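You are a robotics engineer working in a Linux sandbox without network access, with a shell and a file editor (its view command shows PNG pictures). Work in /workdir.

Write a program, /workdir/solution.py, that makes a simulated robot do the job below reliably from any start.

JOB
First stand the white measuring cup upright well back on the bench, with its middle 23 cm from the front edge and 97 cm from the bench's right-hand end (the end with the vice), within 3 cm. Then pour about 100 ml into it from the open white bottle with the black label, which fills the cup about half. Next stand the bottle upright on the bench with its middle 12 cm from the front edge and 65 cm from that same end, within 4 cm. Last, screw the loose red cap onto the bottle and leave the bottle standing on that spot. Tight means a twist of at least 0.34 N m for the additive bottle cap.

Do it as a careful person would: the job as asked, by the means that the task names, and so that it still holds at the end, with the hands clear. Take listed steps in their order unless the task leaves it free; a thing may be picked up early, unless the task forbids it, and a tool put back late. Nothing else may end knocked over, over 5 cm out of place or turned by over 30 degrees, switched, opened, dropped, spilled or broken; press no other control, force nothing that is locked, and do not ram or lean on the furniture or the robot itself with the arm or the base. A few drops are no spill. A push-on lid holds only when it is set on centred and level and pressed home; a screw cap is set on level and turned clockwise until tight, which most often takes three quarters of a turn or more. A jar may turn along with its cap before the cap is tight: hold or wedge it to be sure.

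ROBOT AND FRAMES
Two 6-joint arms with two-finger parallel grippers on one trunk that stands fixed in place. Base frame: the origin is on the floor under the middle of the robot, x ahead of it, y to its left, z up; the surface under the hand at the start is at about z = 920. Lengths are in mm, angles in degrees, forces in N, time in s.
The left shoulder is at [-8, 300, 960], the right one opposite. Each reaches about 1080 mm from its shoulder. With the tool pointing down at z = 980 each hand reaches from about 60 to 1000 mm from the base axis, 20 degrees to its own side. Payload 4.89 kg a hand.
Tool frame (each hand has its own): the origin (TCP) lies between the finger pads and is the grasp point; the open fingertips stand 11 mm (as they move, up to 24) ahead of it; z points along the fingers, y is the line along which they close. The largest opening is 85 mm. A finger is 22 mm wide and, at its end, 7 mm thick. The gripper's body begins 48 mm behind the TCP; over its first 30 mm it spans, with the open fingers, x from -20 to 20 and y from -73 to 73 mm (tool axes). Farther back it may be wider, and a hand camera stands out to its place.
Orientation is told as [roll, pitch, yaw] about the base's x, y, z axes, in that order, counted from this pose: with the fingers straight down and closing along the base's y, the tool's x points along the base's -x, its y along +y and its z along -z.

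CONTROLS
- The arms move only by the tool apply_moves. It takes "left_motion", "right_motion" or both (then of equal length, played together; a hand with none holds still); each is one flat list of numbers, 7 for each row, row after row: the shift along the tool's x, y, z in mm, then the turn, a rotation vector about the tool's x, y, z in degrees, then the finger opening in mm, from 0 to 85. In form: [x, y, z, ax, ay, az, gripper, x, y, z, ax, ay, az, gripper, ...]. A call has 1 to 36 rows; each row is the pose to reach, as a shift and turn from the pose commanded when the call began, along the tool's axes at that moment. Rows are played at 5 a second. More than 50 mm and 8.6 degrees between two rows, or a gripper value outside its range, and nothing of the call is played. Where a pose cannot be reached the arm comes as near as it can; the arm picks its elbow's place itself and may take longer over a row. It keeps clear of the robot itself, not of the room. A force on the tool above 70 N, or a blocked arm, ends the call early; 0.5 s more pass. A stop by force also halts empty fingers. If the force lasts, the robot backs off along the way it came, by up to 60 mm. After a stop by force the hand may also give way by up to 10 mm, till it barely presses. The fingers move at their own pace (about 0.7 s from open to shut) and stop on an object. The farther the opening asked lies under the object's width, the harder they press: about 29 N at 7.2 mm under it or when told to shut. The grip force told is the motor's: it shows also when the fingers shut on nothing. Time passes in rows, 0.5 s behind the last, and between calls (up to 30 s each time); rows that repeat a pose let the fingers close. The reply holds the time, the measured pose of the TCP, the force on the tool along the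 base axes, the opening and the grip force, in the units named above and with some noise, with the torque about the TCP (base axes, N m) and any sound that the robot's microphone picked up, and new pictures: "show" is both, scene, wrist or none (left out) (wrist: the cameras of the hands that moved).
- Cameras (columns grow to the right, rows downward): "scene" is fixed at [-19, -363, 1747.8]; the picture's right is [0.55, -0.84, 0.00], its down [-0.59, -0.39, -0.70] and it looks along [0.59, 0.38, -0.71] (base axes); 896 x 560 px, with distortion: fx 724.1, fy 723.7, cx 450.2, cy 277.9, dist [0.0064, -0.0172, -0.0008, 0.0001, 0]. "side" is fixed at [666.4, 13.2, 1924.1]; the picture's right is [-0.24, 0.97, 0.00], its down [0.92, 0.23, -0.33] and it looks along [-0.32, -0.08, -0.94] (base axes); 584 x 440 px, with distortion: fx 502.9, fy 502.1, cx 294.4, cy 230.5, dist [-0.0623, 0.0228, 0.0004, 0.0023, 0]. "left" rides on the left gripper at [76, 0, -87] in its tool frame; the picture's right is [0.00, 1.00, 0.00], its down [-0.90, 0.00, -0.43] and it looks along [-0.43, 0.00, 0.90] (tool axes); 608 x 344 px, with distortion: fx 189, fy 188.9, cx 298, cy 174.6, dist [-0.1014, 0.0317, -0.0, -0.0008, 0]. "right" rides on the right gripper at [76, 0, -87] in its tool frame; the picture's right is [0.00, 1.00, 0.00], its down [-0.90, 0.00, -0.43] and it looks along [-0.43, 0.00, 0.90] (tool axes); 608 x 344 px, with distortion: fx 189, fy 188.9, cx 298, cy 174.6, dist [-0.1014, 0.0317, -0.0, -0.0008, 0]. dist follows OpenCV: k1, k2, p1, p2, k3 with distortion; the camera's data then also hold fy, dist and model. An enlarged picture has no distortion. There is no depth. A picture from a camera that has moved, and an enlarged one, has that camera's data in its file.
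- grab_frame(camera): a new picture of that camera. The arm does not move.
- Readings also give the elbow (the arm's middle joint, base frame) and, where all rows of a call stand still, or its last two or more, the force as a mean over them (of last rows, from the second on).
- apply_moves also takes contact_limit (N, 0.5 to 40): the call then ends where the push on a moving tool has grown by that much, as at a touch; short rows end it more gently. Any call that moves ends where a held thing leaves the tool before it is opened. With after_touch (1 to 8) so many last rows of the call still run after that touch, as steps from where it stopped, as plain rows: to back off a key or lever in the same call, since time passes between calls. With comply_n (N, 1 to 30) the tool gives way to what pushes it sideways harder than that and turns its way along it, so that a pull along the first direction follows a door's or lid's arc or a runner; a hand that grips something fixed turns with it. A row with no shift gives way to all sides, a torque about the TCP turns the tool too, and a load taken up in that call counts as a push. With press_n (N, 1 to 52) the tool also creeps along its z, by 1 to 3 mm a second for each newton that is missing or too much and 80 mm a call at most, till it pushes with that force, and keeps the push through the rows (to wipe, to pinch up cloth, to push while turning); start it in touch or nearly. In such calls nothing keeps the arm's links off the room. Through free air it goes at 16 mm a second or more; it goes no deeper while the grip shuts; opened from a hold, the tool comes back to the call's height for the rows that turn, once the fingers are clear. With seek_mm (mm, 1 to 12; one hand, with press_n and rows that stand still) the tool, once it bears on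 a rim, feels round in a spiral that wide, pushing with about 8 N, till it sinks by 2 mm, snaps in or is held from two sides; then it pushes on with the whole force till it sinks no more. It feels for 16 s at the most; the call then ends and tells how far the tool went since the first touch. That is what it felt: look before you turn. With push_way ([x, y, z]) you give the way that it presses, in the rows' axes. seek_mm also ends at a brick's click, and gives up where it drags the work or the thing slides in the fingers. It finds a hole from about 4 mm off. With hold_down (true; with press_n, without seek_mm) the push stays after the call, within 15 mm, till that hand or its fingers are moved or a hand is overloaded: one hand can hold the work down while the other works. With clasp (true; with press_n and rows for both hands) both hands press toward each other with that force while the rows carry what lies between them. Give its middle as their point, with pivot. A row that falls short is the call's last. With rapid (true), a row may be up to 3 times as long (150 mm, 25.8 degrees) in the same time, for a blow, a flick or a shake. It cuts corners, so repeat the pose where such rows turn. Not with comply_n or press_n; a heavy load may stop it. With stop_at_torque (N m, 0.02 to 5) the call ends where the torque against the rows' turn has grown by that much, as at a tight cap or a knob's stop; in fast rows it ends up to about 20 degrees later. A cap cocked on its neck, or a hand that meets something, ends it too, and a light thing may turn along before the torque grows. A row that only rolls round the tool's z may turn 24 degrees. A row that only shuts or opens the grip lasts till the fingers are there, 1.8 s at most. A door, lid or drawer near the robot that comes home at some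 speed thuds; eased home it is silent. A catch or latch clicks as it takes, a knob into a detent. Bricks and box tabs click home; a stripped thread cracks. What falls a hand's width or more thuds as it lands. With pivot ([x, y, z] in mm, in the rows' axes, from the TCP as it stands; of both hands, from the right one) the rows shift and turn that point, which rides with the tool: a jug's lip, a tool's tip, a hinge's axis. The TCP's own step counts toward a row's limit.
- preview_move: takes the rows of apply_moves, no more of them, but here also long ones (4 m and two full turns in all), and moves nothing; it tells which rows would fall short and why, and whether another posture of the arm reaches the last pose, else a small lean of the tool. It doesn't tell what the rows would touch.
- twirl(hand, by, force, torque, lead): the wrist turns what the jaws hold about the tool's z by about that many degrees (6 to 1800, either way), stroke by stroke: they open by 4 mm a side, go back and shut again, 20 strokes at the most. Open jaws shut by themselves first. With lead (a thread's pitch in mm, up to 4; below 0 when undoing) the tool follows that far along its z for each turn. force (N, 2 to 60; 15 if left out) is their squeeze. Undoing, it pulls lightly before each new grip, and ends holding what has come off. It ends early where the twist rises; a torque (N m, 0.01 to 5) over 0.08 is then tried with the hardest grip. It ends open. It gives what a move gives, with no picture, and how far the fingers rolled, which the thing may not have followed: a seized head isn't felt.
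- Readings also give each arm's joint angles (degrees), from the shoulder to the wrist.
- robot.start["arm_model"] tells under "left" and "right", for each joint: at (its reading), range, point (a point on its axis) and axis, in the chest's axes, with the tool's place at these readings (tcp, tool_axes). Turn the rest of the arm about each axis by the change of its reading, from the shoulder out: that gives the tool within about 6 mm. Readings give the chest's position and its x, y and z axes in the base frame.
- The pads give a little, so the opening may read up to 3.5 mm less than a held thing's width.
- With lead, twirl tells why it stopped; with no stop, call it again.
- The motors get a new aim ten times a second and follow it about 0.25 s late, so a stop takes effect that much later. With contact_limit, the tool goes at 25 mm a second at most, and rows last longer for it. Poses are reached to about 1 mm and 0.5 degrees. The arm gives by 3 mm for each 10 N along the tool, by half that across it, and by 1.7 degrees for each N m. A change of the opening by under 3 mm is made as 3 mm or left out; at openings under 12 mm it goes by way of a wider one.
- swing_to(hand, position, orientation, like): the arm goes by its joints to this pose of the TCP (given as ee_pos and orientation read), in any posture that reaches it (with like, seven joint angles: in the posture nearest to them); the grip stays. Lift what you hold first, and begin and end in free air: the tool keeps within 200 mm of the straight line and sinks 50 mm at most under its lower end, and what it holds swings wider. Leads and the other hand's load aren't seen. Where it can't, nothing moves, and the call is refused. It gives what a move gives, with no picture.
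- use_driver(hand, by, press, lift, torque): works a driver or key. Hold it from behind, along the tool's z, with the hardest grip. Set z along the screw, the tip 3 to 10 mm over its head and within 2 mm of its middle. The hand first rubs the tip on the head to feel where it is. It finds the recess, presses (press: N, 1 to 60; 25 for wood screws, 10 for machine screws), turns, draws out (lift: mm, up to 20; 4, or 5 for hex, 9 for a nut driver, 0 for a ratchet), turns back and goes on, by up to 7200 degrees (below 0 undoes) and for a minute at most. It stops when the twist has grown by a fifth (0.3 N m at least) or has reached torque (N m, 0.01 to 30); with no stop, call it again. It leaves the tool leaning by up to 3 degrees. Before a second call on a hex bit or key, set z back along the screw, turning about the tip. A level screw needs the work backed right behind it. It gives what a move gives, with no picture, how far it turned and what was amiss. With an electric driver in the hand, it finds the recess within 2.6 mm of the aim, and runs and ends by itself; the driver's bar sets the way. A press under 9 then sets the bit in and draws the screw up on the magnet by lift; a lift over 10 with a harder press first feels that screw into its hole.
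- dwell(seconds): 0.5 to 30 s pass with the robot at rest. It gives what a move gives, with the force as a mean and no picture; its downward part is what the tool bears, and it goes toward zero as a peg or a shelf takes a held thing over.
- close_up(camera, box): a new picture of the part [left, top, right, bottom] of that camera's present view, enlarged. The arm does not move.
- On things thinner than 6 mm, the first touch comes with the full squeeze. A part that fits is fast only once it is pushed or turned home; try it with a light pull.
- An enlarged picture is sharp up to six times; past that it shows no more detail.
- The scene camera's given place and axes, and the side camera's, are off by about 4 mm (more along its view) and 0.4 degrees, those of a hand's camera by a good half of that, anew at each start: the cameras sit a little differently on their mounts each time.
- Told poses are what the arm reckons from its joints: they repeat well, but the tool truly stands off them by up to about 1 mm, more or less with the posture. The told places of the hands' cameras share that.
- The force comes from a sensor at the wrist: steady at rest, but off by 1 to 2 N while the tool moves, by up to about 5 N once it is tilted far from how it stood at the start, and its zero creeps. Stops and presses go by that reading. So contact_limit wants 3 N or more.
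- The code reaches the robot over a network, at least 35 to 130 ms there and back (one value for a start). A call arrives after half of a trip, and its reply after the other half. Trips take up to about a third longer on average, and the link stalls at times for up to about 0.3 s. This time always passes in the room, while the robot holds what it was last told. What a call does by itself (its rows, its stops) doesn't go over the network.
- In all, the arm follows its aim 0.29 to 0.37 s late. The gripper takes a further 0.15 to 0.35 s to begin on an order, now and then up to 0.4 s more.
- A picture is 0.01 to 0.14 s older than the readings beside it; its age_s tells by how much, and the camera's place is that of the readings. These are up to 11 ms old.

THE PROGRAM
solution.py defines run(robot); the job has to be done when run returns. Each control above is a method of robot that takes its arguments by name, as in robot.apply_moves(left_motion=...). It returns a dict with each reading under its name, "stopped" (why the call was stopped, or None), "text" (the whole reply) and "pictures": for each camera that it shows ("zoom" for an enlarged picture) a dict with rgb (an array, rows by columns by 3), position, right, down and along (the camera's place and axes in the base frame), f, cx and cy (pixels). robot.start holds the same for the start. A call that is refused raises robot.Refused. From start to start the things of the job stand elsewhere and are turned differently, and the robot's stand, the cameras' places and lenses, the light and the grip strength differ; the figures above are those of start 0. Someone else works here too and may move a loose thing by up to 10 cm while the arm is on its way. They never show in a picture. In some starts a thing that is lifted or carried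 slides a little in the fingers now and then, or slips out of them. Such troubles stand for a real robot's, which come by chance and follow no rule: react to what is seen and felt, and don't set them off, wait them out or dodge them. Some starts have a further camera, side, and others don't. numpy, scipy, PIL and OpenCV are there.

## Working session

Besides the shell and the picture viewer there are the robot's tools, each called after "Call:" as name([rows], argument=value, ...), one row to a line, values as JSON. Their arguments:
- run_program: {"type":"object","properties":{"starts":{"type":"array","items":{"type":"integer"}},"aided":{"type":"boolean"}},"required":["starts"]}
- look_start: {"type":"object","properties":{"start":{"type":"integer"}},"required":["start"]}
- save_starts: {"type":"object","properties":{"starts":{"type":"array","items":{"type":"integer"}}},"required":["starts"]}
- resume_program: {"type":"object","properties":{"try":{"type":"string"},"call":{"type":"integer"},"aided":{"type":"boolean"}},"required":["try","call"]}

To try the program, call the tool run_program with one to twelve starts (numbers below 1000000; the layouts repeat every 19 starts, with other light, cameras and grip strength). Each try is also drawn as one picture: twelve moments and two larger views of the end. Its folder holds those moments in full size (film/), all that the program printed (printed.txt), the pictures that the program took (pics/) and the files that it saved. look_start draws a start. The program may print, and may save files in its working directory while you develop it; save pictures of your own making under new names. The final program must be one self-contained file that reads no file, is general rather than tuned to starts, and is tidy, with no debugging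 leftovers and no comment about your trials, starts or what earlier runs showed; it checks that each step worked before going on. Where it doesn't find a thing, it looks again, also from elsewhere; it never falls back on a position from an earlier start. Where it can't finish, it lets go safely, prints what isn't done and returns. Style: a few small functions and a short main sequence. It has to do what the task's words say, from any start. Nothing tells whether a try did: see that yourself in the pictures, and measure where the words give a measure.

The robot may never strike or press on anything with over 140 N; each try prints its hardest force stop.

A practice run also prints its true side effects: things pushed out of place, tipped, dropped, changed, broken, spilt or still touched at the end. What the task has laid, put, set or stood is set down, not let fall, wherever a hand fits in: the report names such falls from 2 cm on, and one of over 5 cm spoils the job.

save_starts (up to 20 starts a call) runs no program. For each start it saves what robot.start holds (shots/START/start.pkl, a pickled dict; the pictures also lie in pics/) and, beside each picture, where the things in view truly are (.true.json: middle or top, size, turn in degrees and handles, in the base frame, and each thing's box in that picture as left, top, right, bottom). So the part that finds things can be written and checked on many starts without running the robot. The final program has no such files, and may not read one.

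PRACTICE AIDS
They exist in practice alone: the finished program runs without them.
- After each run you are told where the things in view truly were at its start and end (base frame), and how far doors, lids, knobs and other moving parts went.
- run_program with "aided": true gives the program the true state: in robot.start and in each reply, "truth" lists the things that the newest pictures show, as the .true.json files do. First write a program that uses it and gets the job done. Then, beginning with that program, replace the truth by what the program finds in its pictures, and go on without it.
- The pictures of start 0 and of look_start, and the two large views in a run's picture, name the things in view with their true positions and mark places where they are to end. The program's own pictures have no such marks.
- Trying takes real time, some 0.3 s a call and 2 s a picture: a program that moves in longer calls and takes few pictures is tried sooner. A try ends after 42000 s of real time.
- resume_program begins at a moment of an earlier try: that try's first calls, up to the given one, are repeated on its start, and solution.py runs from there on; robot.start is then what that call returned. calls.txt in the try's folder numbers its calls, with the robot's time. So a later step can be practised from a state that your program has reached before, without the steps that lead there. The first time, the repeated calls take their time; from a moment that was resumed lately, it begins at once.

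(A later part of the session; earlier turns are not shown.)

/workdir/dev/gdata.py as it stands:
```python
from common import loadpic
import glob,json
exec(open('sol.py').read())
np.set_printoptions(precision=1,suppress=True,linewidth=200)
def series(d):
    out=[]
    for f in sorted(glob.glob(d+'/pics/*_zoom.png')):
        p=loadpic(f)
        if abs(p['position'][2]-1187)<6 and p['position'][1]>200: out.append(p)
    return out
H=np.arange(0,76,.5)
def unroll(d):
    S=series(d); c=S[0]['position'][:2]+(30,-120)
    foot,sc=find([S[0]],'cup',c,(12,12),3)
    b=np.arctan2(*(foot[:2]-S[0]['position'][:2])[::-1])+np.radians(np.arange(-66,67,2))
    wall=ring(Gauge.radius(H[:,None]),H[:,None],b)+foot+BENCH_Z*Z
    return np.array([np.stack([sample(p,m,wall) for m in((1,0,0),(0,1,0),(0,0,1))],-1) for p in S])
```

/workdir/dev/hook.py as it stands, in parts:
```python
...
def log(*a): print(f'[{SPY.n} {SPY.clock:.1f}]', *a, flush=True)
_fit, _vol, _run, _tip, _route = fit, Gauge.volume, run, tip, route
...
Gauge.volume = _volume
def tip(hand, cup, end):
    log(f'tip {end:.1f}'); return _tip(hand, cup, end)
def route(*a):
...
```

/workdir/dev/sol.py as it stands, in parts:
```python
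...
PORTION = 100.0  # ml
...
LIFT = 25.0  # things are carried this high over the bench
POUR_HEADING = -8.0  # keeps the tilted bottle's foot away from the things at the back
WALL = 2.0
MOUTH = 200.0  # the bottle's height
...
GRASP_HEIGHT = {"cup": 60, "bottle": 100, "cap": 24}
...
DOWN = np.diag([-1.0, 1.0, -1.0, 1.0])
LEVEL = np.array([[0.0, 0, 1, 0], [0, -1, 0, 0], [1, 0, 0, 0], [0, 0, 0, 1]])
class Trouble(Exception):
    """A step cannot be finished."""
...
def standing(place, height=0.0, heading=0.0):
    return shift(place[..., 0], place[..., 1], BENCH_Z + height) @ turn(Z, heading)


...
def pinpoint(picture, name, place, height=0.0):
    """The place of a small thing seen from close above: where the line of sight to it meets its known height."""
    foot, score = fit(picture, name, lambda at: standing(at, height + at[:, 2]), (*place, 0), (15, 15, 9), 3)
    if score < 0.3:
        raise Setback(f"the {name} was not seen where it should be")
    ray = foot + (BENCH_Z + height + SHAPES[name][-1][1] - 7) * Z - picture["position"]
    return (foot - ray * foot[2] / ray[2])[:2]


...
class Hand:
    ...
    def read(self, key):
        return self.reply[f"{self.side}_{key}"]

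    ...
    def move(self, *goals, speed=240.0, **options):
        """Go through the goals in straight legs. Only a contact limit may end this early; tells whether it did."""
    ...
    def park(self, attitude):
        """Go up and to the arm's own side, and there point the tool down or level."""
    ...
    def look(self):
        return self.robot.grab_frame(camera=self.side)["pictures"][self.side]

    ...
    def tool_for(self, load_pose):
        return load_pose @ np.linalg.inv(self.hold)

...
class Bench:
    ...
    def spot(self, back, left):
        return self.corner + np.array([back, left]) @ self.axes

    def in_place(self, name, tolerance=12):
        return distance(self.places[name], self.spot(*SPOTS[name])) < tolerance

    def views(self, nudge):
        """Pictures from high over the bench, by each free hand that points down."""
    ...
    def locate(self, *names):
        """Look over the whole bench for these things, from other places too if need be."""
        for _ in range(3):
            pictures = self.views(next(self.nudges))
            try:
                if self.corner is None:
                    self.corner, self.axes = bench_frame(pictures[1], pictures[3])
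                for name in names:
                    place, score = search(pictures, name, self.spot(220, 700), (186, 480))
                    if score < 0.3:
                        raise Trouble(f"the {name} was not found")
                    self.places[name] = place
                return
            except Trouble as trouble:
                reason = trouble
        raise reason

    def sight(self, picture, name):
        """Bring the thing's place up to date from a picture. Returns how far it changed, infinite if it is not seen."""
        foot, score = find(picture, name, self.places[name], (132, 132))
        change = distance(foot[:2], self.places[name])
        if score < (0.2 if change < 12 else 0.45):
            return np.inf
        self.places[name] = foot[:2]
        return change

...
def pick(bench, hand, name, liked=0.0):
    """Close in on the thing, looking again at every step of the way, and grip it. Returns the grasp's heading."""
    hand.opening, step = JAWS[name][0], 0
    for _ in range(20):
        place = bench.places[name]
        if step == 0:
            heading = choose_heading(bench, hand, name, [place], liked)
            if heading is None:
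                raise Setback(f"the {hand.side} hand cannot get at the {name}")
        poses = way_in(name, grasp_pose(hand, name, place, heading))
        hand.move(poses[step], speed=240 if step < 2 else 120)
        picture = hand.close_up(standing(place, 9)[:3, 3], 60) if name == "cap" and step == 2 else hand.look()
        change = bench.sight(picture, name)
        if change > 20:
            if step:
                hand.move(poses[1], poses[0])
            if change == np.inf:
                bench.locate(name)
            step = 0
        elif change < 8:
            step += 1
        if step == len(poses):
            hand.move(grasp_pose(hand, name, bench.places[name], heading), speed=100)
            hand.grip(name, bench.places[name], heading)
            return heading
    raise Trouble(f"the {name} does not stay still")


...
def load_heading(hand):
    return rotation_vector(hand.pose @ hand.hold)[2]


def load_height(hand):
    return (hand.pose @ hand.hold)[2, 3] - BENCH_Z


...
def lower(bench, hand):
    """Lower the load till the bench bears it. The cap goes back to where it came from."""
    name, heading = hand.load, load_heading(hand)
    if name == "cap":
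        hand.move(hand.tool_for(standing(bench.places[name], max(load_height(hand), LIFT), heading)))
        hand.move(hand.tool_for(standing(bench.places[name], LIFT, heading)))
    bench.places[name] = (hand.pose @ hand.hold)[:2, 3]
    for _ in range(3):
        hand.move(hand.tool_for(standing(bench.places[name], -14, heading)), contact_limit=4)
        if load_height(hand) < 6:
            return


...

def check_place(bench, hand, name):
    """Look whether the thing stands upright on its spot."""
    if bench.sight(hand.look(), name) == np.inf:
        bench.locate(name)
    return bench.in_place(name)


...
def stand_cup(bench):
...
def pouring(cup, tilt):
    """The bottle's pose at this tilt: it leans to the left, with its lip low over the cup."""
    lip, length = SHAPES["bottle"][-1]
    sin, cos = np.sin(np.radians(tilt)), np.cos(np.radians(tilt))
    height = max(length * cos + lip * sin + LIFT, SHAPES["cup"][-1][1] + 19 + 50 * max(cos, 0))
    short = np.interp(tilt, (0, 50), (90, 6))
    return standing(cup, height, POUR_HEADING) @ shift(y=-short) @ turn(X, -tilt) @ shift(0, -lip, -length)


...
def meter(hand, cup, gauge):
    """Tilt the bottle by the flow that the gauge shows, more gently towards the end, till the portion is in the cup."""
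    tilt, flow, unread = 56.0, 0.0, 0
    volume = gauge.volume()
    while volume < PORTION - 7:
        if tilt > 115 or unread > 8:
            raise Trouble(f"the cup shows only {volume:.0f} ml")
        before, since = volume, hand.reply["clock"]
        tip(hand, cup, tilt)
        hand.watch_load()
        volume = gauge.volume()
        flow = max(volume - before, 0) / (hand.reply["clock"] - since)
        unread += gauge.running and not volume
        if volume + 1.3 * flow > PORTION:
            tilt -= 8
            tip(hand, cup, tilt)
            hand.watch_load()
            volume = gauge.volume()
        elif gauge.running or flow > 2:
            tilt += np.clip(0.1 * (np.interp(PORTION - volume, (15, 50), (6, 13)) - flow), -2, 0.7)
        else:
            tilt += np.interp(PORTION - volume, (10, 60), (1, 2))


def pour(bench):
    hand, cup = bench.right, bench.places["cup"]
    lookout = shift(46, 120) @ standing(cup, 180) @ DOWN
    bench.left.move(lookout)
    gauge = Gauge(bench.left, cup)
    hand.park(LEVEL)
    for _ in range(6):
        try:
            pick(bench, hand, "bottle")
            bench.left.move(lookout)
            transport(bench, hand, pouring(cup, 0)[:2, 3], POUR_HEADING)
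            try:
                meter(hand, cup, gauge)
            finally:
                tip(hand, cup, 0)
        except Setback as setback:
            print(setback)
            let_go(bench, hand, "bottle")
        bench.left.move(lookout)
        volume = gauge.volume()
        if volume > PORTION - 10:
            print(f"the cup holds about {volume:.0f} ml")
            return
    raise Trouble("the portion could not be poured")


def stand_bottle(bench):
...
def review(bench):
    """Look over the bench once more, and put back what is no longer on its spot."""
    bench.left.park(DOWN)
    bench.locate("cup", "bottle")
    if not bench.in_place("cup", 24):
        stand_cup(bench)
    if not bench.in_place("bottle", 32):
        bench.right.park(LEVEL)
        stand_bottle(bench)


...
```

```bash
cd /workdir; python3 - <<'EOF'
s = open('dev/sol.py').read()
def rep(a, b):
    global s
    assert s.count(a) == 1, (s.count(a), a)
    s = s.replace(a, b)
rep("POUR_HEADING = -8.0  # keeps the tilted bottle's foot away from the things at the back\n", "")
rep("standing(cup, height, POUR_HEADING)", "standing(cup, height)")
rep("pouring(cup, 0)[:2, 3], POUR_HEADING)", "pouring(cup, 0)[:2, 3], 0.0)")
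rep('''    """Lower the load till the bench bears it. The cap goes back to where it came from."""
    name, heading = hand.load, load_heading(hand)
    if name == "cap":
        hand.move(hand.tool_for(standing(bench.places[name], max(load_height(hand), LIFT), heading)))
        hand.move(hand.tool_for(standing(bench.places[name], LIFT, heading)))
    bench.places[name] = (hand.pose @ hand.hold)[:2, 3]
''', '''    """Lower the load, upright, till the bench bears it. The cap goes back to where it came from."""
    name, heading, load = hand.load, load_heading(hand), hand.pose @ hand.hold
    if name != "cap":
        bench.places[name] = (load @ (0, 0, GRASP_HEIGHT[name], 1))[:2]
    if name == "cap" or load[2, 2] < 0.95:
        heights = max(load_height(hand), LIFT), LIFT
        hand.move(*[hand.tool_for(standing(bench.places[name], height, heading)) for height in heights])
''')
rep('''        for _ in range(3):
            pictures = self.views(next(self.nudges))''', '''        for enough in (0.42, 0.38, 0.33):
            pictures = self.views(next(self.nudges))''')
rep("if score < 0.3:\n                        raise Trouble(f\"the {name} was not found\")", "if score < enough:\n                        raise Trouble(f\"the {name} was not found\")")
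rep('''    def sight(self, picture, name):
        """Bring the thing's place up to date from a picture. Returns how far it changed, infinite if it is not seen."""''',
'''    def sight(self, picture, name, enough=0.2):
        """Bring the thing's place up to date from a picture. Returns how far it changed, infinite if it is not seen."""''')
rep("if score < (0.2 if change < 12 else 0.45):", "if score < (enough if change < 12 else 0.45):")
rep("change = bench.sight(picture, name)\n", "change = bench.sight(picture, name, 0.2 if step else 0.42)\n")
rep('''def check_place(bench, hand, name):
    """Look whether the thing stands upright on its spot."""
    if bench.sight(hand.look(), name) == np.inf:
        bench.locate(name)
    return bench.in_place(name)
''', '''def check_place(bench, hand, name, tolerance=12):
    """Look whether the thing stands upright on its spot."""
    if bench.sight(hand.look(), name, 0.3) == np.inf:
        bench.locate(name)
    return bench.in_place(name, tolerance)
''')
rep('''    """Look over the bench once more, and put back what is no longer on its spot."""
    bench.left.park(DOWN)
    bench.locate("cup", "bottle")
    if not bench.in_place("cup", 24):
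        stand_cup(bench)
    if not bench.in_place("bottle", 32):
        bench.right.park(LEVEL)
        stand_bottle(bench)
''', '''    """Look at the bottle and the cup once more, and put back what is no longer on its spot."""
    bottle_stays = check_place(bench, bench.left, "bottle", 32)
    bench.left.park(DOWN)
    if not bottle_stays:
        bench.right.park(LEVEL)
        stand_bottle(bench)
    bench.left.move(standing(bench.places["cup"], 300) @ DOWN)
    if not check_place(bench, bench.left, "cup", 24):
        stand_cup(bench)
''')
rep("while volume < PORTION - 7:", "while volume < PORTION - 5:")
open('dev/sol.py', 'w').write(s)
h = open('dev/hook.py').read()
h = h.replace('''def tip(hand, cup, end):
    log(f'tip {end:.1f}'); return _tip(hand, cup, end)''', '''def weigh(tag):
    r = SPY.dwell(seconds=1.0); log('weigh', tag, r['right_ft_force'])
def tip(hand, cup, end):
    log(f'tip {end:.1f}')
    if end == 56: weigh('before')
    _tip(hand, cup, end)
    if end == 0: weigh('after')''')
open('dev/hook.py', 'w').write(h)
EOF
cat dev/sol.py dev/hook.py > solution.py; python3 -c "import ast;ast.parse(open('solution.py').read())"
```

```text
(no output)
```

Call:
run_program(starts=[35,37,23,48,49,50,51,52], aided=true)

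```text
start 35: the program ran to its end; ended at 119 s after 112 calls; force stops 0; side effects: none; picture: runs/015_start35/film.png
truly, at the start (base frame, mm): measuring cup middle [462.0, -173.0, 960.0], turned 10.0 degrees; long workbench top [830.0, 450.0, 920.0], turned 180.0 degrees; additive bottle middle [701.0, -402.0, 1020.0], turned -18.0 degrees; socket case lid middle [538.0, -610.0, 956.0], turned to -0.0 degrees (shut 0.0, open 115.0); socket case middle [540.0, -610.0, 931.0], turned -90.0 degrees; additive bottle cap middle [520.0, -300.0, 929.0], turned 180.0 degrees; bench vice screw handle middle [708.0, -314.0, 1001.0], turned to 840.0 degrees (shut 0.0, open 4800.0); bench vice jaw middle [785.0, -320.0, 999.0], slid to 14.0 (shut 0.0, open 80.0)
truly, at the end (base frame, mm): measuring cup middle [608.0, 200.0, 960.0], turned 15.0 degrees; long workbench top [830.0, 450.0, 920.0], turned 180.0 degrees; additive bottle middle [612.0, 98.0, 1020.0], turned -15.0 degrees; paint tin middle [700.0, 300.0, 975.0], turned -90.0 degrees; socket middle [693.0, 381.0, 937.0], turned -86.0 degrees; piston middle [759.0, 389.0, 946.0], turned -92.0 degrees; spark test button middle [810.0, 470.0, 988.0], slid to -0.0 (shut 0.0, open 5.0); socket middle [694.0, 230.0, 938.0], turned -88.0 degrees; socket middle [690.0, 425.0, 937.0], turned -87.0 degrees; fitted spark plug middle [870.0, 340.0, 991.0], turned -176.0 degrees; carburettor middle [700.0, 40.0, 949.0], turned -90.0 degrees; socket middle [688.0, 471.0, 936.0], turned -90.0 degrees; spark plug middle [683.0, 142.0, 930.0], turned -100.0 degrees; screwdriver middle [821.0, 175.0, 931.0], turned -93.0 degrees; cylinder head middle [870.0, 340.0, 943.0], turned -176.0 degrees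; sooty spark plug middle [783.0, 141.0, 930.0], turned -85.0 degrees
truly, parts that move: socket case lid turns from 0 (shut) to 115 (open) degrees: -0 at the start, -0 to -0 on the way, -0 at the end; bench vice screw handle turns from 0 (shut) to 4800 (open) degrees: 840 at the start, 840 to 840 on the way, 840 at the end; bench vice jaw slides from 0 (shut) to 80 (open) mm: 14 at the start, 14 to 14 on the way, 14 at the end; chain splitter lever turns from 0 (shut) to 70 (open) degrees: -0 at the start, -0 to -0 on the way, -0 at the end; chain splitter ram slides from 0 (shut) to 28 (open) mm: -0 at the start, -0 to -0 on the way, -0 at the end; spark test button slides from 0 (shut) to 5 (open) mm: -0 at the start, -0 to -0 on the way, -0 at the end
the cup shows only 0 ml; not done: pour, stand bottle, screw cap, review
 sim 119.0 wall 207

start 37: the program ran to its end; ended at 249 s after 241 calls; force stops 0; side effects: none; picture: runs/015_start37/film.png
truly, at the start (base frame, mm): measuring cup middle [441.0, 236.0, 960.0], turned 83.0 degrees; long workbench top [830.0, 450.0, 920.0], turned 180.0 degrees; additive bottle middle [660.0, -95.0, 1020.0], turned -13.0 degrees; additive bottle cap middle [520.0, -300.0, 929.0], turned 180.0 degrees; bench vice screw handle middle [708.0, -314.0, 1001.0], turned to 840.0 degrees (shut 0.0, open 4800.0)
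truly, at the end (base frame, mm): measuring cup middle [609.0, 205.0, 960.0], turned 83.0 degrees; long workbench top [830.0, 450.0, 920.0], turned 180.0 degrees; additive bottle middle [502.0, -116.0, 1020.0], turned -22.0 degrees; socket case lid middle [538.0, -610.0, 956.0], turned to -0.0 degrees (shut 0.0, open 115.0); socket case middle [540.0, -610.0, 931.0], turned -90.0 degrees; paint tin middle [700.0, 300.0, 975.0], turned -90.0 degrees; socket middle [694.0, 230.0, 938.0], turned -88.0 degrees; socket middle [693.0, 381.0, 937.0], turned -86.0 degrees; socket middle [690.0, 425.0, 937.0], turned -87.0 degrees
truly, parts that move: bench vice screw handle turns from 0 (shut) to 4800 (open) degrees: 840 at the start, 840 to 840 on the way, 840 at the end; bench vice jaw slides from 0 (shut) to 80 (open) mm: 14 at the start, 14 to 14 on the way, 14 at the end; chain splitter lever turns from 0 (shut) to 70 (open) degrees: -0 at the start, -0 to -0 on the way, -0 at the end; chain splitter ram slides from 0 (shut) to 28 (open) mm: -0 at the start, -0 to -0 on the way, -0 at the end; socket case lid turns from 0 (shut) to 115 (open) degrees: -0 at the start, -0 to -0 on the way, -0 at the end; spark test button slides from 0 (shut) to 5 (open) mm: -0 at the start, -0 to -0 on the way, -0 at the end
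the cup holds about 96 ml
the bottle was not found; not done: review
 sim 248.7 wall 1642

start 23: the program ran to its end; ended at 276 s after 273 calls; force stops 0; side effects: none; picture: runs/015_start23/film.png
truly, at the start (base frame, mm): measuring cup middle [673.0, -51.0, 960.0], turned 10.0 degrees; long workbench top [830.0, 450.0, 920.0], turned -180.0 degrees; additive bottle middle [568.0, -224.0, 1020.0], turned -107.0 degrees; additive bottle cap middle [520.0, -300.0, 929.0], turned 180.0 degrees; carburettor middle [700.0, 40.0, 949.0], turned -90.0 degrees; spark plug middle [683.0, 142.0, 930.0], turned -100.0 degrees
truly, at the end (base frame, mm): measuring cup middle [607.0, 199.0, 960.0], turned 15.0 degrees; long workbench top [830.0, 450.0, 920.0], turned -180.0 degrees; additive bottle middle [496.0, -119.0, 1020.0], turned -102.0 degrees; socket case lid middle [538.0, -610.0, 956.0], turned to -0.0 degrees (shut 0.0, open 115.0); socket case middle [540.0, -610.0, 931.0], turned -90.0 degrees; paint tin middle [700.0, 300.0, 975.0], turned -90.0 degrees; socket middle [694.0, 230.0, 938.0], turned -88.0 degrees; socket middle [693.0, 381.0, 937.0], turned -86.0 degrees; socket middle [690.0, 425.0, 937.0], turned -87.0 degrees
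truly, parts that move: bench vice screw handle turns from 0 (shut) to 4800 (open) degrees: 840 at the start, 840 to 840 on the way, 840 at the end; bench vice jaw slides from 0 (shut) to 80 (open) mm: 14 at the start, 14 to 14 on the way, 14 at the end; chain splitter lever turns from 0 (shut) to 70 (open) degrees: -0 at the start, -0 to -0 on the way, -0 at the end; chain splitter ram slides from 0 (shut) to 28 (open) mm: -0 at the start, -0 to -0 on the way, -0 at the end; socket case lid turns from 0 (shut) to 115 (open) degrees: -0 at the start, -0 to -0 on the way, -0 at the end; spark test button slides from 0 (shut) to 5 (open) mm: -0 at the start, -0 to -0 on the way, -0 at the end
the left hand fell short of its aim
the cup holds about 106 ml
the bottle was not found; not done: review
 sim 275.9 wall 1783

start 48: the program ran to its end; ended at 250 s after 233 calls; force stops 0; side effects: none; picture: runs/015_start48/film.png
truly, at the start (base frame, mm): measuring cup middle [526.0, -20.0, 960.0], turned 3.0 degrees; long workbench top [830.0, 400.0, 920.0], turned 180.0 degrees; additive bottle middle [535.0, -144.0, 1020.0], turned -173.0 degrees
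truly, at the end (base frame, mm): measuring cup middle [609.0, 147.0, 960.0], turned 2.0 degrees; long workbench top [830.0, 400.0, 920.0], turned 180.0 degrees; additive bottle middle [496.0, -174.0, 1020.0], turned 180.0 degrees; paint tin middle [700.0, 250.0, 975.0], turned -90.0 degrees; socket middle [694.0, 180.0, 938.0], turned -88.0 degrees; socket case lid middle [538.0, -660.0, 956.0], turned to -0.0 degrees (shut 0.0, open 115.0); additive bottle cap middle [496.0, -174.0, 1130.0], turned -92.0 degrees; spark plug middle [683.0, 92.0, 930.0], turned -100.0 degrees; carburettor middle [700.0, -10.0, 949.0], turned -90.0 degrees; socket case middle [540.0, -660.0, 931.0], turned -90.0 degrees; sooty spark plug middle [783.0, 91.0, 930.0], turned -85.0 degrees; socket middle [693.0, 331.0, 937.0], turned -86.0 degrees; screwdriver middle [821.0, 125.0, 931.0], turned -93.0 degrees; piston middle [759.0, 339.0, 946.0], turned -92.0 degrees; bench vice screw handle middle [708.0, -364.0, 1001.0], turned to 840.0 degrees (shut 0.0, open 4800.0); fitted spark plug middle [870.0, 290.0, 991.0], turned -176.0 degrees
truly, parts that move: bench vice screw handle turns from 0 (shut) to 4800 (open) degrees: 840 at the start, 840 to 840 on the way, 840 at the end; bench vice jaw slides from 0 (shut) to 80 (open) mm: 14 at the start, 14 to 14 on the way, 14 at the end; chain splitter lever turns from 0 (shut) to 70 (open) degrees: -0 at the start, -0 to -0 on the way, -0 at the end; chain splitter ram slides from 0 (shut) to 28 (open) mm: -0 at the start, -0 to -0 on the way, -0 at the end; socket case lid turns from 0 (shut) to 115 (open) degrees: -0 at the start, -0 to -0 on the way, -0 at the end; spark test button slides from 0 (shut) to 5 (open) mm: -0 at the start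, -0 to -0 on the way, -0 at the end
the cup holds about 101 ml
the job is done
 sim 250.1 wall 1618

start 49: the program ran to its end; ended at 259 s after 238 calls; force stops 0; side effects: none; picture: runs/015_start49/film.png
truly, at the start (base frame, mm): measuring cup middle [466.0, -151.0, 960.0], turned -174.0 degrees; long workbench top [880.0, 400.0, 920.0], turned 180.0 degrees; additive bottle middle [631.0, -214.0, 1020.0], turned 153.0 degrees
truly, at the end (base frame, mm): measuring cup middle [657.0, 147.0, 960.0], turned -173.0 degrees; long workbench top [880.0, 400.0, 920.0], turned 180.0 degrees; additive bottle middle [551.0, -173.0, 1020.0], turned 149.0 degrees; paint tin middle [750.0, 250.0, 975.0], turned -90.0 degrees; additive bottle cap middle [551.0, -173.0, 1130.0], turned -91.0 degrees; socket middle [744.0, 180.0, 938.0], turned -88.0 degrees; spark plug middle [733.0, 92.0, 930.0], turned -100.0 degrees; socket case lid middle [588.0, -660.0, 956.0], turned to -0.0 degrees (shut 0.0, open 115.0); carburettor middle [750.0, -10.0, 949.0], turned -90.0 degrees; sooty spark plug middle [833.0, 91.0, 930.0], turned -85.0 degrees; socket middle [743.0, 331.0, 937.0], turned -86.0 degrees; socket case middle [590.0, -660.0, 931.0], turned -90.0 degrees; screwdriver middle [871.0, 125.0, 931.0], turned -93.0 degrees; piston middle [809.0, 339.0, 946.0], turned -92.0 degrees; fitted spark plug middle [920.0, 290.0, 991.0], turned -176.0 degrees; socket middle [740.0, 375.0, 937.0], turned -87.0 degrees
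truly, parts that move: bench vice screw handle turns from 0 (shut) to 4800 (open) degrees: 840 at the start, 840 to 840 on the way, 840 at the end; bench vice jaw slides from 0 (shut) to 80 (open) mm: 14 at the start, 14 to 14 on the way, 14 at the end; socket case lid turns from 0 (shut) to 115 (open) degrees: -0 at the start, -0 to -0 on the way, -0 at the end; spark test button slides from 0 (shut) to 5 (open) mm: -0 at the start, -0 to -0 on the way, -0 at the end
the cup holds about 106 ml
the job is done
 sim 259.0 wall 1775

start 50: the program ran to its end; ended at 244 s after 268 calls; force stops 0; side effects: none; picture: runs/015_start50/film.png
truly, at the start (base frame, mm): measuring cup middle [557.0, 138.0, 960.0], turned -179.0 degrees; long workbench top [830.0, 450.0, 920.0], turned 180.0 degrees; additive bottle middle [611.0, -166.0, 1020.0], turned 4.0 degrees; additive bottle cap middle [520.0, -300.0, 929.0], turned 180.0 degrees; bench vice screw handle middle [708.0, -314.0, 1001.0], turned to 840.0 degrees (shut 0.0, open 4800.0)
truly, at the end (base frame, mm): measuring cup middle [609.0, 198.0, 960.0], turned -179.0 degrees; long workbench top [830.0, 450.0, 920.0], turned 180.0 degrees; additive bottle middle [502.0, -121.0, 1020.0], turned 0.0 degrees; paint tin middle [700.0, 300.0, 975.0], turned -90.0 degrees; socket case lid middle [538.0, -610.0, 956.0], turned to -0.0 degrees (shut 0.0, open 115.0); additive bottle cap middle [502.0, -121.0, 1129.0], turned -95.0 degrees; socket middle [694.0, 230.0, 938.0], turned -88.0 degrees; spark plug middle [683.0, 142.0, 930.0], turned -100.0 degrees; carburettor middle [700.0, 40.0, 949.0], turned -90.0 degrees; socket case middle [540.0, -610.0, 931.0], turned -90.0 degrees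; sooty spark plug middle [783.0, 141.0, 930.0], turned -85.0 degrees; socket middle [693.0, 381.0, 937.0], turned -86.0 degrees; screwdriver middle [821.0, 175.0, 931.0], turned -93.0 degrees; piston middle [759.0, 389.0, 946.0], turned -92.0 degrees; fitted spark plug middle [870.0, 340.0, 991.0], turned -176.0 degrees; socket middle [690.0, 425.0, 937.0], turned -87.0 degrees
truly, parts that move: bench vice screw handle turns from 0 (shut) to 4800 (open) degrees: 840 at the start, 840 to 840 on the way, 840 at the end; bench vice jaw slides from 0 (shut) to 80 (open) mm: 14 at the start, 14 to 14 on the way, 14 at the end; chain splitter lever turns from 0 (shut) to 70 (open) degrees: -0 at the start, -0 to -0 on the way, -0 at the end; chain splitter ram slides from 0 (shut) to 28 (open) mm: -0 at the start, -0 to -0 on the way, -0 at the end; socket case lid turns from 0 (shut) to 115 (open) degrees: -0 at the start, -0 to -0 on the way, -0 at the end; spark test button slides from 0 (shut) to 5 (open) mm: -0 at the start, -0 to -0 on the way, -0 at the end
the cup holds about 99 ml
the job is done
 sim 244.4 wall 1846

start 51: the program ran to its end; ended at 278 s after 248 calls; force stops 0; side effects: none; picture: runs/015_start51/film.png
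truly, at the start (base frame, mm): measuring cup middle [619.0, 46.0, 960.0], turned 175.0 degrees; additive bottle middle [644.0, -42.0, 1020.0], turned -85.0 degrees
truly, at the end (base frame, mm): measuring cup middle [659.0, 151.0, 960.0], turned 176.0 degrees; long workbench top [880.0, 400.0, 920.0], turned 180.0 degrees; additive bottle middle [558.0, -169.0, 1020.0], turned -91.0 degrees; socket case lid middle [588.0, -660.0, 956.0], turned to -0.0 degrees (shut 0.0, open 115.0); paint tin middle [750.0, 250.0, 975.0], turned -90.0 degrees; additive bottle cap middle [558.0, -169.0, 1129.0], turned -96.0 degrees; socket middle [744.0, 180.0, 938.0], turned -88.0 degrees; spark plug middle [733.0, 92.0, 930.0], turned -100.0 degrees; socket case middle [590.0, -660.0, 931.0], turned -90.0 degrees; carburettor middle [750.0, -10.0, 949.0], turned -90.0 degrees; sooty spark plug middle [833.0, 91.0, 930.0], turned -85.0 degrees; socket middle [743.0, 331.0, 937.0], turned -86.0 degrees; screwdriver middle [871.0, 125.0, 931.0], turned -93.0 degrees; piston middle [809.0, 339.0, 946.0], turned -92.0 degrees; fitted spark plug middle [920.0, 290.0, 991.0], turned -176.0 degrees; socket middle [740.0, 375.0, 937.0], turned -87.0 degrees
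truly, parts that move: bench vice screw handle turns from 0 (shut) to 4800 (open) degrees: 840 at the start, 840 to 840 on the way, 840 at the end; bench vice jaw slides from 0 (shut) to 80 (open) mm: 14 at the start, 14 to 14 on the way, 14 at the end; socket case lid turns from 0 (shut) to 115 (open) degrees: -0 at the start, -0 to -0 on the way, -0 at the end; spark test button slides from 0 (shut) to 5 (open) mm: -0 at the start, -0 to -0 on the way, -0 at the end; chain splitter ram slides from 0 (shut) to 28 (open) mm: -0 at the start, -0 to -0 on the way, -0 at the end; chain splitter lever turns from 0 (shut) to 70 (open) degrees: -0 at the start, -0 to -0 on the way, -0 at the end
the cup holds about 97 ml
the job is done
 sim 277.9 wall 1729

start 52: the program ran to its end; ended at 312 s after 267 calls; force stops 0; side effects: none; picture: runs/015_start52/film.png
truly, at the start (base frame, mm): measuring cup middle [613.0, -83.0, 960.0], turned 97.0 degrees; additive bottle middle [520.0, -179.0, 1020.0], turned -162.0 degrees; additive bottle cap middle [520.0, -350.0, 929.0], turned 180.0 degrees
truly, at the end (base frame, mm): measuring cup middle [608.0, 147.0, 960.0], turned 105.0 degrees; long workbench top [830.0, 400.0, 920.0], turned 180.0 degrees; additive bottle middle [506.0, -172.0, 1020.0], turned -173.0 degrees; paint tin middle [700.0, 250.0, 975.0], turned -90.0 degrees; socket case lid middle [538.0, -660.0, 956.0], turned to -0.0 degrees (shut 0.0, open 115.0); additive bottle cap middle [506.0, -172.0, 1130.0], turned -95.0 degrees; socket middle [694.0, 180.0, 938.0], turned -88.0 degrees; spark plug middle [683.0, 92.0, 930.0], turned -100.0 degrees; socket case middle [540.0, -660.0, 931.0], turned -90.0 degrees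; carburettor middle [700.0, -10.0, 949.0], turned -90.0 degrees; sooty spark plug middle [783.0, 91.0, 930.0], turned -85.0 degrees; socket middle [693.0, 331.0, 937.0], turned -86.0 degrees; bench vice screw handle middle [708.0, -364.0, 1001.0], turned to 840.0 degrees (shut 0.0, open 4800.0); screwdriver middle [821.0, 125.0, 931.0], turned -93.0 degrees; piston middle [759.0, 339.0, 946.0], turned -92.0 degrees; fitted spark plug middle [870.0, 290.0, 991.0], turned -176.0 degrees
truly, parts that move: bench vice screw handle turns from 0 (shut) to 4800 (open) degrees: 840 at the start, 840 to 840 on the way, 840 at the end; bench vice jaw slides from 0 (shut) to 80 (open) mm: 14 at the start, 14 to 14 on the way, 14 at the end; chain splitter lever turns from 0 (shut) to 70 (open) degrees: -0 at the start, -0 to -0 on the way, -0 at the end; chain splitter ram slides from 0 (shut) to 28 (open) mm: -0 at the start, -0 to -0 on the way, -0 at the end; socket case lid turns from 0 (shut) to 115 (open) degrees: -0 at the start, -0 to -0 on the way, -0 at the end; spark test button slides from 0 (shut) to 5 (open) mm: -0 at the start, -0 to -0 on the way, -0 at the end
the cup slipped in the fingers
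the cup holds about 100 ml
the job is done
 sim 312.4 wall 1742
```

```bash
cd /workdir; grep -e vol -e tip -e weigh runs/015_start35/out.txt | awk '{printf "%s %s %s %s| ", $2,$3,$4,$5} END{print ""}'; for s in 37 23 48 49 50 51 52; do echo == $s; grep -h weigh runs/015_start$s/out.txt | tr '\n' ' '; echo; sed -n '/tighten True/,$p' runs/015_start$s/out.txt | cut -c1-110 | head -5; done; grep -B6 -A6 "fell short" runs/015_start23/out.txt | cut -c1-130
```

```text
87.8] vol 0.0 1| 87.8] tip 56.0 | 89.6] weigh before [-0.7,| 92.6] vol 0.0 1| 92.6] tip 56.7 | 93.7] vol 0.0 1| 93.7] tip 57.4 | 94.9] vol 0.0 1| 94.9] tip 58.1 | 96.1] vol 0.0 1| 96.1] tip 58.8 | 97.6] vol 0.0 1| 97.6] tip 59.5 | 98.7] vol 0.0 1| 98.7] tip 60.2 | 99.9] vol 0.0 1| 99.9] tip 60.9 | 101.1] vol 0.0 1| 101.1] tip 61.6 | 102.2] vol 0.0 1| 102.2] tip 0.0 | 107.7] weigh after [0.0,| 
== 37
[55 60.6] weigh before [-2.9, 0.1, -3.1] [144 104.8] weigh after [-2.7, 1.2, -1.5] 
[208 205.3] tighten True [  1.   0. 109.]
[214 213.7] fit sight bottle [ 536.6 -152.2    0. ] 0.18 err [ 34.6 -36.2   0. ] tilt 0.0/0 t0.06
[221 221.9] search bottle [ 501.5 -112.1] 0.32 [-0.5  3.9]
[228 231.2] search bottle [673.3 313. ] 0.21 [171.3 429. ]
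[235 240.2] search bottle [ 498.8 -107.6] 0.24 [-3.2  8.4]
== 23
[80 88.5] weigh before [1.4, 0.6, -4.1] [178 134.7] weigh after [2.1, 0.4, -2.8] 
[240 232.3] tighten True [  0.  -1. 109.]
[246 241.2] fit sight bottle [ 532.2 -153.7    0.1] 0.18 err [ 36.2 -34.7   0.1] tilt 0.0/0 t0.07
[253 249.2] search bottle [ 489.  -123.1] 0.32 [-7.  -4.1]
[260 258.8] search bottle [ 488.2 -126.9] 0.37 [-7.8 -7.9]
[267 267.9] search bottle [ 770.9 -332.4] 0.20 [ 274.9 -213.4]
== 48
[57 64.2] weigh before [-2.4, -2.3, -7.1] [146 112.2] weigh after [-2.1, -2.0, -5.6] 
[208 213.6] tighten True [  1.   0. 110.]
[214 222.3] fit sight bottle [ 566.6 -123.9    0.2] -0.00 err [70.6 50.1  0.2] tilt 0.0/0 t0.06
[221 231.1] search bottle [ 493.6 -186.8] 0.50 [ -2.4 -12.8]
[227 242.8] fit sight cup [606.5 145.3  -0.6] 0.77 err [-2.5 -1.7 -0.6] tilt 0.0/0 t0.07
the job is done
== 49
[59 68.7] weigh before [0.2, 0.3, 0.2] [151 118.6] weigh after [0.1, -0.2, 1.4] 
[213 221.2] tighten True [  0.   0. 110.]
[219 229.7] fit sight bottle [618.5 -61.7   0.1] 0.08 err [ 67.5 111.3   0.1] tilt 0.0/0 t0.07
[226 238.5] search bottle [ 548.2 -178.7] 0.45 [-2.8 -5.7]
[232 251.0] fit sight cup [656.4 147.2  -0.3] 0.70 err [-0.6  0.2 -0.3] tilt 0.0/0 t0.07
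the job is done
== 50
[57 57.8] weigh before [-1.0, -2.6, -1.8] [179 111.2] weigh after [-0.9, -2.4, -1.6] 
[243 208.9] tighten True [  0.   0. 109.]
[249 217.2] fit sight bottle [599.7 -20.8   0.2] 0.17 err [ 97.7 100.2   0.2] tilt 0.0/0 t0.06
[256 227.0] search bottle [ 502.1 -125.8] 0.42 [ 0.1 -4.8]
[262 237.8] fit sight cup [605.1 197.7  -1.3] 0.72 err [-3.9 -0.3 -1.3] tilt 0.0/0 t0.07
the job is done
== 51
[64 72.4] weigh before [-0.4, -1.4, -4.8] [150 120.5] weigh after [-0.1, -1.1, -4.0] 
[216 230.5] tighten True [ -1.   0. 109.]
[222 238.9] fit sight bottle [ 455.1 -248.8    0.4] 0.17 err [-102.9  -79.8    0.4] tilt 0.0/0 t0.07
[229 247.8] search bottle [ 559.7 -161.7] 0.41 [1.7 7.3]
[236 257.5] search bottle [ 557.7 -170.2] 0.44 [-0.3 -1.2]
[242 269.6] fit sight cup [658.  150.3  -1. ] 0.71 err [-1.  -0.7 -1. ] tilt 0.0/0 t0.08
== 52
[90 112.1] weigh before [1.3, 0.0, -5.8] [173 158.9] weigh after [1.6, 0.7, -4.3] 
[235 262.2] tighten True [ -1.   0. 110.]
[241 270.8] fit sight bottle [ 525.8 -200.9    0. ] 0.15 err [ 19.8 -28.9   0. ] tilt 0.0/0 t0.07
[248 281.2] search bottle [ 503.3 -174.3] 0.34 [-2.7 -2.3]
[255 291.5] search bottle [ 502.6 -176.5] 0.42 [-3.4 -4.5]
[261 304.0] fit sight cup [607.8 147.   -0.8] 0.73 err [-0.2  0.  -0.8] tilt 0.0/0 t0.07
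[8 8.0] search cup [667.1 -53.9] 0.54 [-5.9 -2.9]
[8 8.0] search bottle [ 563.4 -226.3] 0.69 [-4.6 -2.3]
[8 8.0] search cap [ 514.3 -303.6] 0.61 [-5.7 -3.6]
[10 15.3] fit sight cup [669.1 -51.3  -0.2] 0.72 err [-3.9 -0.3 -0.2] tilt 0.0/0 t0.06
[12 17.4] fit sight cup [669.5 -51.3   0.1] 0.75 err [-3.5 -0.3  0.1] tilt 0.0/0 t0.07
[14 18.7] fit sight cup [550.  -38.   -0.1] 0.36 err [-69.    2.   -0.1] tilt 0.0/0 t0.06
the left hand fell short of its aim
[19 23.3] fit sight cup [652.9 -74.2   0.1] 0.31 err [ 33.9 -34.2   0.1] tilt 0.0/0 t0.06
[27 33.4] search cup [613.5 -43. ] 0.59 [-5.5 -3. ]
[29 37.7] fit sight cup [614.3 -40.7  -0.2] 0.71 err [-4.7 -0.7 -0.2] tilt 0.0/0 t0.08
[31 38.9] fit sight cup [615.4 -40.7   0.3] 0.78 err [-3.6 -0.7  0.3] tilt 0.0/0 t0.07
[33 40.2] fit sight cup [615.3 -40.4   0.5] 0.80 err [-3.7 -0.4  0.5] tilt 0.0/0 t0.07
[35 41.6] fit sight cup [615.9 -40.3   0.9] 0.70 err [-3.1 -0.3  0.9] tilt 0.0/0 t0.07
```

```bash
cd /workdir; cat dev/t_g2.py; cd dev; python3 t_g2.py ../runs/015_start35 | tail -5 | cut -c1-600
```

```text
exec(open('gdata.py').read())
import sys
class Fake:
    def close_up(s,*a): return s.p
rows=[]
for d in sys.argv[1:]:
    S=series(d); h=Fake(); h.p=S[0]
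    if not S: continue
    g=Gauge(h,S[0]['position'][:2]+(30,-120)); out=[]; ims=[]; quiet=[]
    for p in S[1:]:
        h.p=p; v=g.volume(); seam,st,sp=g.dbg
        if v==0 and not g.running: quiet.append((st,sp)); continue
        out.append('%.0f(%.0f,%.0f)'%(v,st*1000,sp*1000))
        D=np.stack([sample(p,m,g.wall)-sample(S[0],m,g.wall) for m in((0,0,1),(0,1,0),(1,0,0))],-1); D-=np.median(D[-12:],axis=(0,1))
        im=np.clip(128+D*350,0,255); im[seam[::4]+2,np.arange(len(seam))[::4]]=(0,255,0) if v else (255,0,0)
        ims.append(np.pad(im[::-1],((1,1),(1,1),(0,0))))
    print(d[8:],'quiet max',np.max(quiet,0)*1000 if quiet else '',' '.join(out))
    ims=[ims[i] for i in np.unique(np.linspace(0,len(ims)-1,20).round().astype(int))]; ims+=[ims[0]*0]*(20-len(ims)); rows.append(np.hstack(ims))
cv2.imwrite('../pics/o.png',cv2.resize(np.vstack(rows).astype(np.uint8),None,fx=1.4,fy=1.4 if len(rows)<7 else 1,interpolation=cv2.INTER_LINEAR))
015_start35 quiet max  0(20,9) 0(19,8) 0(20,9) 0(20,8) 0(20,9) 0(20,8) 0(25,9) 0(20,8) 0(22,9) 0(19,9)
```

```bash
cd /workdir; head -42 runs/015_start35/out.txt | grep -v watch_load | cut -c1-120; ls runs/015_start35/pics | grep png | tr '\n' ' '; ls runs/015_start37/pics | grep png | tail -20 | tr '\n' ' '; cat dev/mont.py
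```

```text
[8 9.3] search cup [ 457.7 -171.4] 0.67 [-4.3  1.6]
[8 9.3] search bottle [ 696.9 -400.1] 0.49 [-4.1  1.9]
[8 9.3] search cap [ 516.4 -298.7] 0.72 [-3.6  1.3]
[10 17.2] fit sight cup [ 460.9 -173.    -0.1] 0.82 err [-1.1 -0.  -0.1] tilt 0.0/0 t0.06
[12 19.4] fit sight cup [ 461.4 -173.9    0.4] 0.82 err [-0.6 -0.9  0.4] tilt 0.0/0 t0.06
[14 20.7] fit sight cup [ 461.9 -173.4    0.8] 0.80 err [-0.1 -0.4  0.8] tilt 0.0/0 t0.07
[16 22.1] fit sight cup [ 462.3 -173.3    1.1] 0.69 err [ 0.3 -0.3  1.1] tilt 0.0/0 t0.07
[19 24.9] fit grip cup [-0.7 -0.2  1.1  1.3] 0.63 err [ 1.5 -0.4 -1.1] tilt 1.3/0 t0.11
[19 24.9] route [[521.0, 3.0], [579.0, 179.0], [609.0, 199.0]] t0.10
[28 35.6] STOP apply_moves stopped in row 1 (left hand): the force on the tool changed by as much  1301.0
[31 38.9] fit sight cup [603.7 184.6   0.2] 0.36 err [ -4.3 -15.4   0.2] tilt 0.0/0 t0.07
[41 51.9] search cup [603.6 205.5] 0.60 [-4.4  5.5]
[43 55.8] fit __init__ cup [609.6 199.9   0.4] 0.91 err [ 1.6 -0.1  0.4] tilt 0.0/0 t0.04
[49 66.6] fit sight bottle [ 701.7 -404.1    0.8] 0.73 err [ 0.7 -2.1  0.8] tilt 0.0/0 t0.06
[51 68.4] fit sight bottle [ 698.7 -403.3    1.8] 0.68 err [-2.3 -1.3  1.8] tilt 0.0/0 t0.06
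[53 69.7] fit sight bottle [ 698.  -403.2    1.6] 0.71 err [-3.  -1.2  1.6] tilt 0.0/0 t0.07
[55 71.1] fit sight bottle [ 697.4 -403.4    1.5] 0.45 err [-3.6 -1.4  1.5] tilt 0.0/0 t0.07
[58 74.6] fit grip bottle [ 2.8  2.1  4.2 -0.3] 0.54 err [ 0.6 -1.6  2.8] tilt 0.3/0 t0.11
[59 75.8] route [[608.0, -361.0], [608.0, -301.0], [578.0, -211.0], [579.0, -76.0], [579.0, 59.0], [604.0, 99.0]] t0.11
[74 87.8] vol 0.0 1
[74 87.8] tip 56.0
[75 89.6] weigh before [-0.7, -4.0, -3.1]
[78 92.6] vol 0.0 1
[78 92.6] tip 56.7
[81 93.7] vol 0.0 1
[81 93.7] tip 57.4
[84 94.9] vol 0.0 1
[84 94.9] tip 58.1
000_left.png 000_right.png 000_scene.png 000_side.png 002_right.png 005_right.png 007_left.png 009_left.png 012_left.png 014_left.png 016_left.png 018_left.png 022_left.png 024_left.png 027_left.png 029_left.png 031_left.png 036_left.png 041_right.png 044_right.png 046_left.png 048_left.png 051_zoom.png 058_right.png 060_right.png 063_right.png 065_right.png 068_right.png 072_right.png 074_right.png 077_right.png 079_right.png 081_right.png 084_right.png 086_right.png 087_zoom.png 091_right.png 092_zoom.png 094_right.png 095_zoom.png 097_right.png 098_zoom.png 100_right.png 101_zoom.png 103_right.png 105_zoom.png 107_right.png 108_zoom.png 110_right.png 111_zoom.png 113_right.png 114_zoom.png 116_right.png 117_zoom.png 205_zoom.png 208_right.png 210_right.png 212_zoom.png 216_zoom.png 218_zoom.png 220_zoom.png 222_zoom.png 229_zoom.png 233_right.png 240_left.png 245_right.png 247_right.png 248_left.png 252_right.png 255_right.png 256_left.png 260_right.png 262_right.png 263_left.png import sys,cv2,numpy as np
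def mont(files,out,w=440,h=330,n=4,label=True):
    ims=[]
    for f in files:
        im=cv2.imread(f) if isinstance(f,str) else f
        s=min(w/im.shape[1],h/im.shape[0]); im=cv2.resize(im,None,fx=s,fy=s,interpolation=cv2.INTER_AREA if s<1 else cv2.INTER_CUBIC)
        c=np.zeros((h,w,3),np.uint8); c[:im.shape[0],:im.shape[1]]=im[:h,:w]
        if isinstance(f,str) and label: cv2.putText(c,f.split('/')[-1][:-4],(3,14),0,.5,(0,255,0),1)
        ims.append(c)
    while len(ims)%n: ims.append(np.zeros_like(ims[0]))
    cv2.imwrite(out,np.vstack([np.hstack(ims[i:i+n]) for i in range(0,len(ims),n)]))
if __name__=='__main__':
    mont(sys.argv[4:],'/workdir/pics/m.png',*map(int,sys.argv[1:4]))
```

```bash
cd /workdir; ls runs/015_start23/pics | grep png | head -16 | tr '\n' ' '; P=runs/015_start35/pics; Q=runs/015_start23/pics; python3 dev/mont.py 450 300 3 $P/051_zoom.png $P/087_zoom.png $P/117_zoom.png $P/036_left.png $P/031_left.png runs/015_start37/pics/240_left.png $Q/$(ls $Q | grep left.png | sed -n 5p) $Q/$(ls $Q | grep left.png | sed -n 6p) $Q/$(ls $Q | grep left.png | sed -n 7p); sed -n 8,22p runs/015_start23/calls.txt | tr '\n' ';'
```

```text
000_left.png 000_right.png 000_scene.png 000_side.png 002_right.png 004_right.png 007_left.png 009_left.png 012_left.png 014_left.png 016_left.png 022_left.png 025_right.png 027_right.png 030_left.png 032_left.png 8 8.0 s grab_frame;9 15.3 s apply_moves;10 15.4 s grab_frame;11 17.4 s apply_moves;12 17.5 s grab_frame;13 18.7 s apply_moves;14 18.8 s grab_frame;15 20.2 s apply_moves;16 21.4 s apply_moves;17 22.4 s apply_moves;18 23.3 s apply_moves;19 23.4 s grab_frame;20 26.4 s apply_moves;21 26.5 s grab_frame;22 29.6 s apply_moves;
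```

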